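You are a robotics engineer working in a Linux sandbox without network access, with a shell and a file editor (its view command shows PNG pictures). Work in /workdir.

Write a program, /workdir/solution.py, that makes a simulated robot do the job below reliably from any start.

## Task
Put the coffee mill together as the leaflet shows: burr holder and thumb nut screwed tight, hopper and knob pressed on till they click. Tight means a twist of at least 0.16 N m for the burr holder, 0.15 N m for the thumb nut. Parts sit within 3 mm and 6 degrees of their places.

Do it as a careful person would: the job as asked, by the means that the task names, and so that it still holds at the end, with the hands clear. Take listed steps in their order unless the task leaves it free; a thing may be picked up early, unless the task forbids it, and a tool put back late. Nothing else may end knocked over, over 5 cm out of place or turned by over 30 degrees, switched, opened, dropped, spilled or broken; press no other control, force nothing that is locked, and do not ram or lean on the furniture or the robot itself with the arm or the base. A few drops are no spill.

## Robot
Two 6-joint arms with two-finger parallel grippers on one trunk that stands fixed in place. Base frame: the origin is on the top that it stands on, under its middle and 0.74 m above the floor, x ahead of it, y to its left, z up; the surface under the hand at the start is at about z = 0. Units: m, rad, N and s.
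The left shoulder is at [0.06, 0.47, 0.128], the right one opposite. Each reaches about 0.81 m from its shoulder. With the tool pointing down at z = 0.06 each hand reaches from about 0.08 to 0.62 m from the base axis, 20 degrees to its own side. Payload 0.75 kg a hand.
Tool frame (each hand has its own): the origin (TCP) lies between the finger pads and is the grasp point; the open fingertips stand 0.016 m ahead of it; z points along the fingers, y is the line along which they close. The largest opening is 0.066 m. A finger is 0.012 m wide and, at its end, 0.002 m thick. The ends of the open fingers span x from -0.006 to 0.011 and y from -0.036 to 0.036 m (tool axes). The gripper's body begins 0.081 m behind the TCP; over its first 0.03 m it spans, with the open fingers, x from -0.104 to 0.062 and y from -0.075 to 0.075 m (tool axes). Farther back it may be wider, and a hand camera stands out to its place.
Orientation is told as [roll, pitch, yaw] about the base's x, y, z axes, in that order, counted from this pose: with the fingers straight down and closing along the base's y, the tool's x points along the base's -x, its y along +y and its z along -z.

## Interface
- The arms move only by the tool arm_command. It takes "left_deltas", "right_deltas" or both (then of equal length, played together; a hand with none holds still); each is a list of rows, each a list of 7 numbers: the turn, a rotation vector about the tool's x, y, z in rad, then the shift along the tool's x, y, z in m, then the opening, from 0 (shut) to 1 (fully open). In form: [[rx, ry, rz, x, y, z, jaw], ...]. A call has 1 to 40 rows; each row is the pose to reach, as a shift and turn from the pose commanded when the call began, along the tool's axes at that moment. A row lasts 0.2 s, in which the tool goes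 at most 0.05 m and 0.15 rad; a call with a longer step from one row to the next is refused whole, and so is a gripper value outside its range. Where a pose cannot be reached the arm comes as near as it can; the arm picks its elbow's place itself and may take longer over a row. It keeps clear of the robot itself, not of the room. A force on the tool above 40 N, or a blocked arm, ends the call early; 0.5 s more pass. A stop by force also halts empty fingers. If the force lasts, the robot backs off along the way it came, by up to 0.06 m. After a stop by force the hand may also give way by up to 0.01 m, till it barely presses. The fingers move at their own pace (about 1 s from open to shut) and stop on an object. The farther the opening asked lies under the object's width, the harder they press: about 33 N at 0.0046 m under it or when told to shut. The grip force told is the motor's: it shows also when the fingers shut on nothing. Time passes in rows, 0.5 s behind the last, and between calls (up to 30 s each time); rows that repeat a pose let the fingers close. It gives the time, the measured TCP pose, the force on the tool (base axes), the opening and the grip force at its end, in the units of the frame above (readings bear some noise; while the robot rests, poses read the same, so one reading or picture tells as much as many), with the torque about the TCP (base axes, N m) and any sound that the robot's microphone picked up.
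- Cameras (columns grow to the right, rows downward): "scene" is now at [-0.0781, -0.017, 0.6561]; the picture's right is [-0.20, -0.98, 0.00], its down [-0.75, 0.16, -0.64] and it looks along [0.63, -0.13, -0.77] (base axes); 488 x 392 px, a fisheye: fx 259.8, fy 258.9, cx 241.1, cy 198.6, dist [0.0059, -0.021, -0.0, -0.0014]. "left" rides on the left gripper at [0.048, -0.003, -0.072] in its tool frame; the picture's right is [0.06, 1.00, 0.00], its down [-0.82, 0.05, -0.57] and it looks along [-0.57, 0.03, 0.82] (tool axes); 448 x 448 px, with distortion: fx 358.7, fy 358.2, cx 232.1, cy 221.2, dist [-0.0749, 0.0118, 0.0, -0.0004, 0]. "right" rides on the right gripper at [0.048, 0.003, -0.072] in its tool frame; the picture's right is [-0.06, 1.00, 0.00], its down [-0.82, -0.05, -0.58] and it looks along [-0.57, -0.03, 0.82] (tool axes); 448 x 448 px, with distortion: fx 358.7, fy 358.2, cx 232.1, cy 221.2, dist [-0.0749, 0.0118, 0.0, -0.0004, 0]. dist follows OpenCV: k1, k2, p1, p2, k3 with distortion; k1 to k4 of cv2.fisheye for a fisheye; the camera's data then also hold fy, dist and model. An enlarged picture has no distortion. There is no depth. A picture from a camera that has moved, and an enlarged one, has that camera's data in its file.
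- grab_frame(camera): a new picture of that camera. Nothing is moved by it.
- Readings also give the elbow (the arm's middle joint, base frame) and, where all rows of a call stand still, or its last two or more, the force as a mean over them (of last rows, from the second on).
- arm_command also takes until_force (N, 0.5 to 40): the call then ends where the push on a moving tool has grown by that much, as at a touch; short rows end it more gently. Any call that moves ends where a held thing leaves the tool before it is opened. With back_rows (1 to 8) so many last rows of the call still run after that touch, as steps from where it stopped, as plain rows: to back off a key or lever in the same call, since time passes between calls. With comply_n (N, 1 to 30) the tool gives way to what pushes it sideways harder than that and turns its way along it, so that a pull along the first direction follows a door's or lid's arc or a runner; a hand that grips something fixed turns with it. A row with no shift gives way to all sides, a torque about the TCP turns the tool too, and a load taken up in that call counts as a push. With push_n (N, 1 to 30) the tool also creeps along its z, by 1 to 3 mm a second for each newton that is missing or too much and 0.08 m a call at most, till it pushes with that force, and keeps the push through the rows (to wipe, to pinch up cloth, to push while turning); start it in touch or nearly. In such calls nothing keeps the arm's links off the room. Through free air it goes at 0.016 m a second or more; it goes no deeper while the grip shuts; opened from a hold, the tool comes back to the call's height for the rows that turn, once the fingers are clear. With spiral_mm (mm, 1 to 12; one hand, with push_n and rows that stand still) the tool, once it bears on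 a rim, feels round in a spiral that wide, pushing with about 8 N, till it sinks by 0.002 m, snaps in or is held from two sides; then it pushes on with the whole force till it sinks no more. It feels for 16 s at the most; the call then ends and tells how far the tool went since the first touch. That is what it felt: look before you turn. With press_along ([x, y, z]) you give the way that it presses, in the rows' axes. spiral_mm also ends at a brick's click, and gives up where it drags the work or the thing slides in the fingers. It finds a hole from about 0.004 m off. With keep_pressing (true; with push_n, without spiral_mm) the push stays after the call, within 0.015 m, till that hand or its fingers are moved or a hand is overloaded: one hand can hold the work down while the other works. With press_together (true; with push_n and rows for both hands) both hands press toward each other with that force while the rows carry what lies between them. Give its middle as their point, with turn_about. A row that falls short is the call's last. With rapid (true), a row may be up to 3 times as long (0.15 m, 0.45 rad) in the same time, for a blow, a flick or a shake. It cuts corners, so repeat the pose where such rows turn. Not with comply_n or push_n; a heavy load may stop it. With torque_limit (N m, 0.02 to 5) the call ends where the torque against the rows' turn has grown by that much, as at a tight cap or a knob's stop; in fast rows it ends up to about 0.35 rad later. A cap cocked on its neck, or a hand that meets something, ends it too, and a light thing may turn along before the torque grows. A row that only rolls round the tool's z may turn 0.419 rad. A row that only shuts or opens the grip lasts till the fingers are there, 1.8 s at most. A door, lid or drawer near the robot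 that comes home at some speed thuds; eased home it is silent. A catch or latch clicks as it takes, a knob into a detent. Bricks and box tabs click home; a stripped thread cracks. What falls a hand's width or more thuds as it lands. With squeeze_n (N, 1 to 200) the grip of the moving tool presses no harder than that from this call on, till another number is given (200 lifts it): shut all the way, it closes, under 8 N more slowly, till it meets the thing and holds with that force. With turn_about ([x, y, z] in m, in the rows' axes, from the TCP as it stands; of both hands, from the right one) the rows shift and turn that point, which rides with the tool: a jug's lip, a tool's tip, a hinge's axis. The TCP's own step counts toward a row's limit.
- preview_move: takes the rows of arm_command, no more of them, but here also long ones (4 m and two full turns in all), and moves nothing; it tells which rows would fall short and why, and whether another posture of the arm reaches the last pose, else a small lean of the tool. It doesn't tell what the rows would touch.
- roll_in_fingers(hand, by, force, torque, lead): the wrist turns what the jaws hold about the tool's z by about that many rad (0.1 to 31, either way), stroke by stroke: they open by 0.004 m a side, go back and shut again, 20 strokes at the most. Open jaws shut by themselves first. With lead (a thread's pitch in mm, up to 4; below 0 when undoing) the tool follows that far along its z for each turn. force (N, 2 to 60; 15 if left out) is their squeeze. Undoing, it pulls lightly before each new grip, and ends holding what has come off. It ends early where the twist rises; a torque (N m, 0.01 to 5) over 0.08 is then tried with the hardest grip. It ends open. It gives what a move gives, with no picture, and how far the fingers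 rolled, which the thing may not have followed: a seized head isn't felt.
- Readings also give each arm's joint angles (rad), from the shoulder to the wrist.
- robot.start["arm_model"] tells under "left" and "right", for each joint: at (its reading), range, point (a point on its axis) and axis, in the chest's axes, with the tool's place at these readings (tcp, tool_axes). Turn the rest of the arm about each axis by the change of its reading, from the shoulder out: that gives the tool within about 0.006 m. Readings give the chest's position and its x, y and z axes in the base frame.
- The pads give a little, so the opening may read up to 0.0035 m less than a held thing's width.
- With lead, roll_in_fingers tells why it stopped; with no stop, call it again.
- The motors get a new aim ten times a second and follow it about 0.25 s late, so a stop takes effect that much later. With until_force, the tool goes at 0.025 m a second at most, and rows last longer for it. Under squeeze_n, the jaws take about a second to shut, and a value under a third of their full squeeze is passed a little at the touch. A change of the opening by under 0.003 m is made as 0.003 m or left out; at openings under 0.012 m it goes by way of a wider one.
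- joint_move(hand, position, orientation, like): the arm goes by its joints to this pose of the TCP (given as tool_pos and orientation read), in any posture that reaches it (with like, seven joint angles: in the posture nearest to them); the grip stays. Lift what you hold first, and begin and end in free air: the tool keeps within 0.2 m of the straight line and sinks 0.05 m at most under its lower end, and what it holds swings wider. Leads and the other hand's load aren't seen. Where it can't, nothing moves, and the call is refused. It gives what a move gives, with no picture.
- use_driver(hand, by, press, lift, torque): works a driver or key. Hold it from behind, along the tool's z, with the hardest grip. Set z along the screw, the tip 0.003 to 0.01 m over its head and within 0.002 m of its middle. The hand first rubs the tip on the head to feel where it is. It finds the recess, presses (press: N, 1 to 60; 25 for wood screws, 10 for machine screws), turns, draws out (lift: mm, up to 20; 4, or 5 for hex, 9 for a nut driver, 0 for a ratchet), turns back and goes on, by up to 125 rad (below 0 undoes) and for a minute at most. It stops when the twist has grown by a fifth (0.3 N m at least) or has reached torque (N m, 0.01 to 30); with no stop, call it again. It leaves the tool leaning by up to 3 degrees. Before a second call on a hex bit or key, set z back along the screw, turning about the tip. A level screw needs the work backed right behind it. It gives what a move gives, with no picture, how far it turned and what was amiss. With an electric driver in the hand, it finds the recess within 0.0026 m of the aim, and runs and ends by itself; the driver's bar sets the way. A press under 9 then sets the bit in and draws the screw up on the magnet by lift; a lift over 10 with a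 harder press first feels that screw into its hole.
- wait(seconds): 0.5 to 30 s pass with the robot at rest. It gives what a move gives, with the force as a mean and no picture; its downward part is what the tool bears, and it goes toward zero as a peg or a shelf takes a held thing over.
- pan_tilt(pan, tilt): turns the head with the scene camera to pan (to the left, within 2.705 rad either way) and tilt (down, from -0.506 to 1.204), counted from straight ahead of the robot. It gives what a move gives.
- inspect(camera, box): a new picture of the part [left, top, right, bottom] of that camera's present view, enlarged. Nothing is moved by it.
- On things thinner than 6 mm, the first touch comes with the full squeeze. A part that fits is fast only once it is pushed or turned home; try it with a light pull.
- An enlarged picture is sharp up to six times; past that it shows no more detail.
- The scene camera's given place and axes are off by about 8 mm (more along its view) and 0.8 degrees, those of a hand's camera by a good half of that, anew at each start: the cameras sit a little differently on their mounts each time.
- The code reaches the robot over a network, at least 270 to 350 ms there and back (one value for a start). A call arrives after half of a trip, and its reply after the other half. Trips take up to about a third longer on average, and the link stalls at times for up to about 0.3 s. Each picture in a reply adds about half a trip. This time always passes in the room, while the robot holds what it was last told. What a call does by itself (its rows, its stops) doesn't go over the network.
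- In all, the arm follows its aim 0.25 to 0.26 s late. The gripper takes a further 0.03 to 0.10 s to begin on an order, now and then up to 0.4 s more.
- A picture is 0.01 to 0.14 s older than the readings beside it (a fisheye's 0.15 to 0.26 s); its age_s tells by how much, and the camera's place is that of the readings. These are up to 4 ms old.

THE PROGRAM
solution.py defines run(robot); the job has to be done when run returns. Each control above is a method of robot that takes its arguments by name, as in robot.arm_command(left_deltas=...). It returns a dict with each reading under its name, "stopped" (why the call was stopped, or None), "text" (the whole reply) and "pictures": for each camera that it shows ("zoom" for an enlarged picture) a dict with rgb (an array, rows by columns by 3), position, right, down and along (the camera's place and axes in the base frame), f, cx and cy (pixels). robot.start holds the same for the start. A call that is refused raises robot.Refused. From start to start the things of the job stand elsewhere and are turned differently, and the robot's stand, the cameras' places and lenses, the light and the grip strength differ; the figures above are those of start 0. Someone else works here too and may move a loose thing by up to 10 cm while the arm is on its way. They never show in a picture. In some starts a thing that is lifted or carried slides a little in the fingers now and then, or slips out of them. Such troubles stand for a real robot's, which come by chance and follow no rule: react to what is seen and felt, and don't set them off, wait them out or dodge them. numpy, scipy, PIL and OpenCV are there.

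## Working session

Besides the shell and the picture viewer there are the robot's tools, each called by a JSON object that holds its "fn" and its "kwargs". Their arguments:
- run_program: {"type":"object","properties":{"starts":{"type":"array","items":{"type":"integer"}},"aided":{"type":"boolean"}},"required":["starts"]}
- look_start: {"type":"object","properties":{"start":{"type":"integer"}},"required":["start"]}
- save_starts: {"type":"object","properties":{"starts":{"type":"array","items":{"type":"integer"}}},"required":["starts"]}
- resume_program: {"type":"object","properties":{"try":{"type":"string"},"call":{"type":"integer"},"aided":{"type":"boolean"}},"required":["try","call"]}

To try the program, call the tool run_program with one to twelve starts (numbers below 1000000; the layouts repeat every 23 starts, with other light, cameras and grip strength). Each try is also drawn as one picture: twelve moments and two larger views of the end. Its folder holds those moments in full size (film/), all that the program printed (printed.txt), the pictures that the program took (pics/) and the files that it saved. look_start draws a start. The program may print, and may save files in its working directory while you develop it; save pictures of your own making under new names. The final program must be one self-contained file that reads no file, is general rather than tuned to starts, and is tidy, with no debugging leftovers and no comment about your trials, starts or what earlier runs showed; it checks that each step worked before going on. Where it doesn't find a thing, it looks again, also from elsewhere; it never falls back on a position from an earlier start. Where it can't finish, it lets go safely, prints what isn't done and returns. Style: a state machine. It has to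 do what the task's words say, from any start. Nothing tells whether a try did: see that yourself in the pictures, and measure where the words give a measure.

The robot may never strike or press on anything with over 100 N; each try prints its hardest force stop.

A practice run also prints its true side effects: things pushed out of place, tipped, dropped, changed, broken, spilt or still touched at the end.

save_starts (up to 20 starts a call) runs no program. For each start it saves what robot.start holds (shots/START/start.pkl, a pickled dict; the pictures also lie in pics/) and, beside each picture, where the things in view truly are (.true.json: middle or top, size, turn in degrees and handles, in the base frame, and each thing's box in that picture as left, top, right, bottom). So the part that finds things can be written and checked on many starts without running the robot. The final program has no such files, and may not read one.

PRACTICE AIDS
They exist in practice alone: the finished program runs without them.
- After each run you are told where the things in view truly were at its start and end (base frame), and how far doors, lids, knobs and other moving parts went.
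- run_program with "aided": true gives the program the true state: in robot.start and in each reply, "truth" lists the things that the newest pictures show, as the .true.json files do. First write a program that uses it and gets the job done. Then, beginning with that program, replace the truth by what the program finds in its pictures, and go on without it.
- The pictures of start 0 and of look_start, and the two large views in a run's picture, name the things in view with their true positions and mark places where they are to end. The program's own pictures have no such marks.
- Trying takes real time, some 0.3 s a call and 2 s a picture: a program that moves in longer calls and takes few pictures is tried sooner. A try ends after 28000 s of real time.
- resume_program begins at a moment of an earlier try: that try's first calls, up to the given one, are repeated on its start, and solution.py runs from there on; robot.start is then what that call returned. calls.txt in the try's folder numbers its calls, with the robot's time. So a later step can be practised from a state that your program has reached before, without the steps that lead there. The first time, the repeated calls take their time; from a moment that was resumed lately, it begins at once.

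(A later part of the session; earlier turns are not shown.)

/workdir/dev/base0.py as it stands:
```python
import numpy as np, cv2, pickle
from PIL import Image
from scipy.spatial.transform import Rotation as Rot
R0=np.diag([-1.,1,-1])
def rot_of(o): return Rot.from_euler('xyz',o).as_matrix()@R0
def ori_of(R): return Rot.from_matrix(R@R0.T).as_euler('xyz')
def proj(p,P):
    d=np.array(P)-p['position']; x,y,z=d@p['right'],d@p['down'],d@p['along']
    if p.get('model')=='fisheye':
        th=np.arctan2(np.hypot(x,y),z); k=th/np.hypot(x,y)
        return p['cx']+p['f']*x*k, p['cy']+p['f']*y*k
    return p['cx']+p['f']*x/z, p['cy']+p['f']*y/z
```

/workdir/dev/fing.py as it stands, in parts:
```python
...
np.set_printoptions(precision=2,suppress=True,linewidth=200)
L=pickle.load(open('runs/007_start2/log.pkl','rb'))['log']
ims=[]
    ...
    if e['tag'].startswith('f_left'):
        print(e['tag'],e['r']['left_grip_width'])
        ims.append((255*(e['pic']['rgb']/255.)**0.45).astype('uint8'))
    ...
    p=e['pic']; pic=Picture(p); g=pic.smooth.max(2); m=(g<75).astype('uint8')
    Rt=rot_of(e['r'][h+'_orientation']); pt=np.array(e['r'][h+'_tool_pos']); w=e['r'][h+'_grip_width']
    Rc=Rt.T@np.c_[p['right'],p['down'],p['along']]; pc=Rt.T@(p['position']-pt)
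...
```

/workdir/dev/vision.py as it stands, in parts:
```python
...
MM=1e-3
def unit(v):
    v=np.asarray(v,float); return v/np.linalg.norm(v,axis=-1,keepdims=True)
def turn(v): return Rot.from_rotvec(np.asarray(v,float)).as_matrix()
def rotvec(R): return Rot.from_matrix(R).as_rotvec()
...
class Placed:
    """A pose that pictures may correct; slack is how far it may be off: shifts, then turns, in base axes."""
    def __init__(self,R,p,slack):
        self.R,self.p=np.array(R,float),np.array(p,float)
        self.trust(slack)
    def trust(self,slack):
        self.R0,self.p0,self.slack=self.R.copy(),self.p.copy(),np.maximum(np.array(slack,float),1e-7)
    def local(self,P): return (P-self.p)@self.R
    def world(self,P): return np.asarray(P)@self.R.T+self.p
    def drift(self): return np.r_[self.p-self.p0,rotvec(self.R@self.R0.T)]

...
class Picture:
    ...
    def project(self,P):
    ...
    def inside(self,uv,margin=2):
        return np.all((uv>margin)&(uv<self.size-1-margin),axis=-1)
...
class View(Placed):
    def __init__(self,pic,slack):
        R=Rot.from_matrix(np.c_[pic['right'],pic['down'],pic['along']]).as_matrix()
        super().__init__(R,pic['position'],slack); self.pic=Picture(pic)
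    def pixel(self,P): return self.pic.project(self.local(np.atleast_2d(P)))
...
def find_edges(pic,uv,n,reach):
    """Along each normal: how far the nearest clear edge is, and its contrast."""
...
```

View /tmp/m1.png

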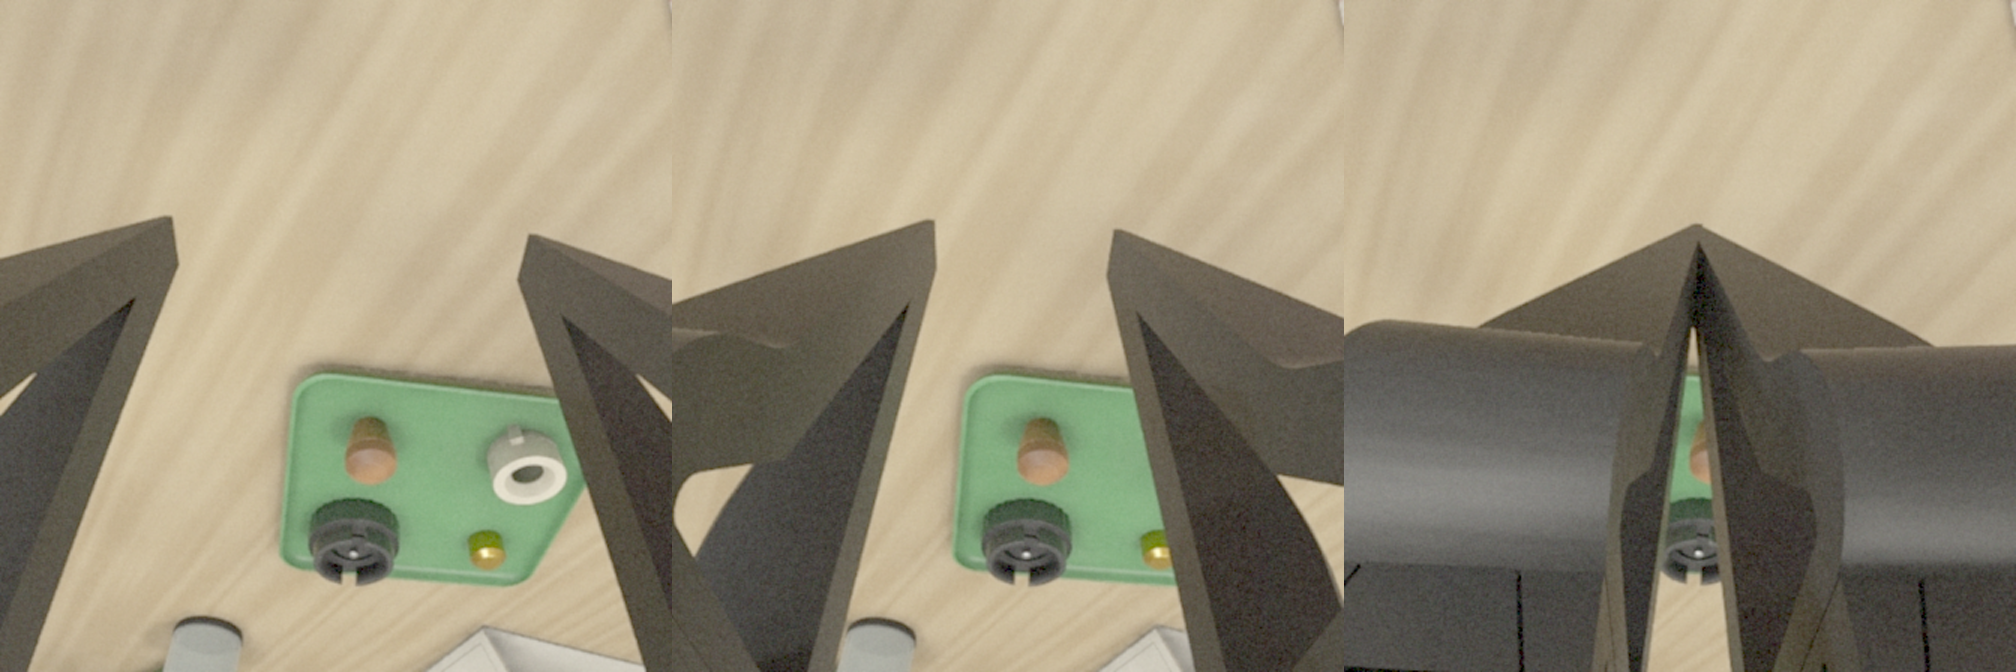

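```bash
cd /workdir; cat > dev/fing2.py <<'EOF'
import sys,json,glob,pickle; sys.path.insert(0,'dev')
from vision import *
from base0 import rot_of
from PIL import Image
np.set_printoptions(precision=2,suppress=True,linewidth=200)
items=[]
for e in pickle.load(open('runs/007_start2/log.pkl','rb'))['log']:
    if e['tag'].startswith('f_') and not e['tag'].endswith('_0'): items.append(((2,e['hand']),e['pic'],e['r']))
for s in range(23):
    st=pickle.load(open(f'shots/{s}/start.pkl','rb'))
    for h in ('left','right'): items.append(((s,h),st['pictures'][h],st))
cal={(10,'left'):[7.7,5.8,-4.2],(10,'right'):[5.5,-1.7,-4.2],(13,'left'):[-8.2,5.4,9.9],(13,'right'):[3.4,1.2,0],(18,'left'):[5.1,-1.7,-6.2],(18,'right'):[-2.4,1.6,.9],(2,'left'):[.4,1.3,-3.3],(2,'right'):[0,-2,-6.2]}
p=dict(xa=6.,ya=0.,xb=-4.,xc=-13.5,yc=0.5,yd=2.,xe=14.,ye=12.)
def lines(p,w):
    L=[]
    for sg in (-1,1):
        f=lambda x,y,z:np.array([x,sg*(w*500+y),z])*MM
        L+=[(f(p['xa'],p['ya'],16),f(p['xb'],p['ya'],16)),(f(p['xb'],p['ya'],16),f(p['xc'],p['yc'],-44)),(f(p['xa'],p['yd'],16),f(p['xe'],p['ye'],-14))]
    return L
def pts(p,w):
    P=[];T=[]
    for (a,b),n in zip(lines(p,w),(8,30,16)*2):
        t=np.linspace(0.1,0.9,n)**(0.6 if n>8 else 1); P.append(a+np.outer(t,b-a)); T.append(np.tile(unit(b-a),(n,1)))
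    return np.vstack(P),np.vstack(T)
mounts={}; V=[]
for key,pic,r in items:
    h=key[1]; Rt=rot_of(r[h+'_orientation']); pt=np.array(r[h+'_tool_pos'])
    Rc=Rot.from_matrix(Rt.T@np.c_[pic['right'],pic['down'],pic['along']]).as_matrix(); pc=Rt.T@(pic['position']-pt)
    if key not in mounts: mounts[key]=Placed(Rc,pc,[.005]*3+[.005]*3)
    V.append((key,Picture(pic),r[h+'_grip_width']))
print(np.mean([m.p for k,m in mounts.items() if k[1]=='left'],0)*1000,np.std([m.p for k,m in mounts.items() if k[1]=='left'],0)*1000)
# coarse search on translation
for key,m in mounts.items():
    pic,w=[(a,b) for k,a,b in V if k==key][0]
    P,T=pts(p,w); best=None
    g=np.linalg.norm(cv2.GaussianBlur(pic.smooth,(0,0),2),axis=2)+20; g=np.log(g)
    G=np.stack(np.meshgrid(*[np.arange(-12,12.1,1)*MM]*3),-1).reshape(-1,3)
    uv=pic.project(((P[None]-m.p-G[:,None])@m.R).reshape(-1,3)).reshape(len(G),-1,2)
    t=unit(pic.project(m.local(P+T*1e-4))-pic.project(m.local(P))); n=np.c_[-t[:,1],t[:,0]]
    f=lambda q:cv2.remap(g,q[...,0].astype('f'),q[...,1].astype('f'),1,borderMode=cv2.BORDER_REPLICATE)
    sc=np.minimum(abs(f(uv+3*n)-f(uv-3*n)),0.6).mean(1); m.p=m.p+G[sc.argmax()]
keys=list(p); ks=list(mounts); p0=dict(p)
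for reach in (10,8,6,5,4,3,3,2,2,2):
    N=len(keys)+6*len(ks); sl=np.r_[[3.]*len(keys),np.concatenate([mounts[k].slack for k in ks])]
    H=np.diag(1/sl**2); g=-np.r_[[p[k]-p0[k] for k in keys],np.concatenate([mounts[k].drift() for k in ks])]/sl**2; R=[]
    for key,pic,w in V:
        m=mounts[key]; P,T=pts(p,w); px=lambda X:pic.project(m.local(X)); uv=px(P); t=unit(px(P+T*1e-5)-uv); n=np.c_[-t[:,1],t[:,0]]
        off,con=find_edges(pic,uv,n,reach); wt=pic.inside(uv)*np.clip((con-.02)/.05,0,1)/(1+(off/(0.4*reach))**2)**2
        d=np.stack([((px(P+e*1e-5)-uv)*n).sum(1)/1e-5 for e in np.eye(3)],1)
        J=np.zeros((len(P),N)); i=len(keys)+6*ks.index(key); J[:,i:i+6]=np.c_[-d,-np.cross(P-m.p,d)]
        for j,k in enumerate(keys):
            q=dict(p); q[k]+=.01; J[:,j]=((px(pts(q,w)[0])-uv)*n).sum(1)/.01
        H+=J.T@(J*wt[:,None]); g+=J.T@(wt*off); R.append(np.where(pic.inside(uv),off,np.nan))
    for k,c in cal.items():
        i=len(keys)+6*ks.index(k)
        for a in (0,1): H[i+a,i+a]+=1/.0008**2; g[i+a]+=(c[a]*MM-mounts[k].drift()[a])/.0008**2
    x=np.linalg.solve(H,g)
    for j,k in enumerate(keys): p[k]+=x[j]
    for k,d in zip(ks,x[len(keys):].reshape(-1,6)): m=mounts[k]; m.p=m.p+d[:3]; m.R=turn(d[3:])@m.R
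print({k:round(float(v),2) for k,v in p.items()})
R=np.array(R); print('med res',np.nanmedian(R,0)[:54]); print('inl',np.nanmean(abs(R)<0.6,1))
D=np.array([mounts[k].drift() for k in ks]); print('mean',D[:,:3].mean(0)*1000,'sd',D[:,:3].std(0)*1000,np.degrees(D[:,3:].std(0)))
for k,c in cal.items(): print(k,c,mounts[k].drift()[:3]*1000)
EOF
python3 dev/fing2.py 2>&1 | grep -v Warn
```

```text
[ 47.41  -2.94 -71.51] [0.64 0.59 0.21]
{'xa': 7.91, 'ya': -0.07, 'xb': -1.91, 'xc': -23.69, 'yc': 5.99, 'yd': 2.13, 'xe': 13.97, 'ye': 15.01}
med res [ 0.03  0.03  0.04  0.02  0.02  0.   -0.03 -0.03  0.02  0.01  0.03  0.02 -0.   -0.   -0.01  0.01  0.01 -0.03  0.   -0.02  0.03 -0.01 -0.01 -0.01 -0.    0.01  0.    0.    0.01 -0.01 -0.01  0.02  0.02
 -0.02 -0.02 -0.03 -0.02 -0.01  0.01  0.04  0.04  0.03  0.01  0.03  0.02  0.02  0.04  0.01  0.02  0.02  0.05  0.04  0.03  0.  ]
inl [0.96 0.96 1.   0.97 1.   0.99 1.   1.   0.9  0.91 0.83 0.9  0.96 0.96 0.92 0.87 0.83 0.78 0.91 0.95 0.81 0.77 0.99 0.82 0.97 0.8  0.77 0.98 0.95 0.94 0.96 0.84 0.82 0.88 0.56 0.94 0.83 0.91 0.99
 1.   0.69 0.95 0.68 0.81 0.96 0.89 0.94 0.94 0.93 0.8  0.91 0.94 1.   0.89]
mean [-0.02  0.2  -0.83] sd [4.41 3.22 4.92] [0.31 0.17 0.26]
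(10, 'left') [7.7, 5.8, -4.2] [ 6.97  5.27 -3.28]
(10, 'right') [5.5, -1.7, -4.2] [ 4.64 -0.49 -2.36]
(13, 'left') [-8.2, 5.4, 9.9] [-8.91  3.35 12.63]
(13, 'right') [3.4, 1.2, 0] [3.66 1.18 0.46]
(18, 'left') [5.1, -1.7, -6.2] [ 5.07 -2.8  -5.46]
(18, 'right') [-2.4, 1.6, 0.9] [-1.43  3.65  0.48]
(2, 'left') [0.4, 1.3, -3.3] [ 0.42 -1.67 -4.66]
(2, 'right') [0, -2, -6.2] [ 1.56 -1.75 -8.78]
```

```bash
cd /workdir
cat > dev/lag.py <<'EOF'
import sys,pickle,glob,json; sys.path.insert(0,'dev')
from vision import *
from base0 import rot_of
np.set_printoptions(precision=1,suppress=True,linewidth=200)
J6=[0,1,3,4,5,6]
def chain(m,q):
    R=np.eye(3); t=np.array([0,0,0.128]); ax=[];pt=[]
    for k,j in enumerate(J6):
        a=R@unit(m['axis'][j]); p=R@np.array(m['point'][j])+t
        ax.append(a); pt.append(p)
        Q=turn(a*(q[k]-m['at'][j])); R=Q@R; t=Q@(t-p)+p
    return np.array(ax),np.array(pt),R@Rot.from_matrix(np.array(m['tool_axes']).T).as_matrix(),R@np.array(m['tcp'])+t
def ik(m,R,p,q):
    q=q.copy()
    for _ in range(8):
        ax,pt,Rt,t=chain(m,q); q+=np.linalg.solve(np.vstack([np.cross(ax,t-pt).T,ax.T]),np.r_[p-t,rotvec(R@Rt.T)])
    return q
for run in sorted(glob.glob('runs/006_*')):
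    D=pickle.load(open(run+'/cal.pkl','rb'))
    for h in ('left','right'):
        m=D['start']['arm_model'][h]; prev=None; X=[]
        for e in D['log']:
            if e['hand']!=h: continue
            q=ik(m,rot_of(e['r'][h+'_orientation']),np.array(e['r'][h+'_tool_pos']),np.array(e['r'][h+'_joint angles'])[J6])
            a=ik(m,rot_of(e['cmd'][1]),e['cmd'][0],q)
            ax,pt,Rt,t=chain(m,q); reach=np.hypot(*(t-0.11*Rt[:,2]-pt[1])[:2])
            if prev is not None: X.append((a-q,q-prev,reach))
            prev=q
        lag=np.array([x[0] for x in X])*1000; d=np.array([x[1] for x in X]); reach=np.array([x[2] for x in X])
        s=''
        for j in range(6):
            k=abs(d[:,j])>0.03; A=np.c_[np.ones(k.sum()),np.sign(d[k,j])]
            if j==1: A=np.c_[A,(reach[k]-.4)*10,(reach[k]-.4)*10*np.sign(d[k,j])]
            c=np.linalg.lstsq(A,lag[k,j],rcond=None)[0]; s+=f' {c} {np.std(lag[k,j]-A@c):.1f} |'
        print(run[-7:],h[0],s)
for f in ('003_scene','004_zoom'): print(json.load(open(f'runs/003_start1/pics/{f}.json')))
for f in sorted(glob.glob('runs/004_start2/pics/00[2-3]*.json')): print(json.load(open(f)))
EOF
python3 dev/lag.py | sed 's/  */ /g'
```

```text
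start10 l [-0.4 2.8] 1.0 | [-20. 15.9 -9.2 1.3] 1.5 | [-4.8 6.3] 3.8 | [0.3 3.9] 2.0 | [-0.4 2.5] 3.9 | [0.2 4. ] 2.3 |
start10 r [-0.5 3.5] 2.2 | [-20.6 19.7 -6. 4.8] 1.2 | [-5.8 6.7] 1.7 | [0.4 3.3] 3.6 | [0.1 2.7] 1.7 | [-1.5 3.5] 4.0 |
start13 l [-0.2 2.2] 1.6 | [-18.6 15.8 -5.8 4.9] 1.1 | [-7.3 8. ] 1.3 | [-0.7 2.3] 2.0 | [0.8 4.2] 1.1 | [-0.3 3. ] 3.8 |
start13 r [0.3 1.8] 2.0 | [-19.6 17.7 -6.2 4.2] 1.1 | [-6.8 6.6] 1.4 | [-0.6 3.3] 3.0 | [0.1 5.4] 1.8 | [0.4 1.3] 2.3 |
start18 l [-0.3 1.9] 1.6 | [-19.9 18.3 -4.8 3.9] 1.3 | [-6.5 6.5] 2.1 | [0.3 2. ] 2.6 | [0.9 3.8] 1.8 | [0.5 5.1] 1.5 |
start18 r [0.5 2.4] 1.5 | [-20. 16.3 -6.4 2.4] 1.2 | [-6. 7.2] 1.8 | [-1.1 2.9] 2.5 | [-0. 4.2] 2.1 | [-0.7 4.6] 3.3 |
_start2 l [-0.3 2.5] 1.1 | [-20.2 14.8 -1.6 4.1] 1.3 | [-6.9 8.5] 2.8 | [0. 3.6] 3.1 | [-0.4 6. ] 3.2 | [-0.1 3.4] 1.9 |
_start2 r [0.1 1.5] 1.7 | [-20.6 18. -6.6 3.4] 1.4 | [-7. 6.8] 1.4 | [-0.7 1.6] 2.8 | [0.8 2.7] 1.9 | [-0.1 3.7] 2.2 |
{'position': [-0.0755, -0.0407, 0.6732], 'right': [-0.434, -0.9009, 0.0], 'down': [-0.5671, 0.2732, -0.7771], 'along': [0.7001, -0.3372, -0.6294], 'f': 259.8, 'cx': 241.1, 'cy': 198.6, 'fy': 258.9, 'dist': [0.0059, -0.021, -0.0, -0.0014], 'model': 'fisheye', 'age_s': 0.233}
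{'position': [-0.0755, -0.0407, 0.6732], 'right': [-0.434, -0.9009, 0.0], 'down': [-0.5671, 0.2732, -0.7771], 'along': [0.7001, -0.3372, -0.6294], 'f': 802.7, 'cx': 247.4, 'cy': 269.3, 'age_s': 0.257}
{'position': [0.3121, 0.0679, 0.2105], 'right': [-0.0534, 0.9973, 0.05], 'down': [0.997, 0.0504, 0.0588], 'along': [0.0561, 0.053, -0.997], 'f': 358.7, 'cx': 232.1, 'cy': 221.2, 'fy': 358.2, 'dist': [-0.0749, 0.0118, 0.0, -0.0004, 0], 'model': 'radial', 'age_s': 0.021}
{'position': [0.3123, 0.0677, 0.2104], 'right': [-0.0528, 0.9973, 0.05], 'down': [0.9971, 0.0499, 0.0579], 'along': [0.0553, 0.053, -0.9971], 'f': 1091.1, 'cx': 267.3, 'cy': 227.7, 'age_s': 0.026}
```

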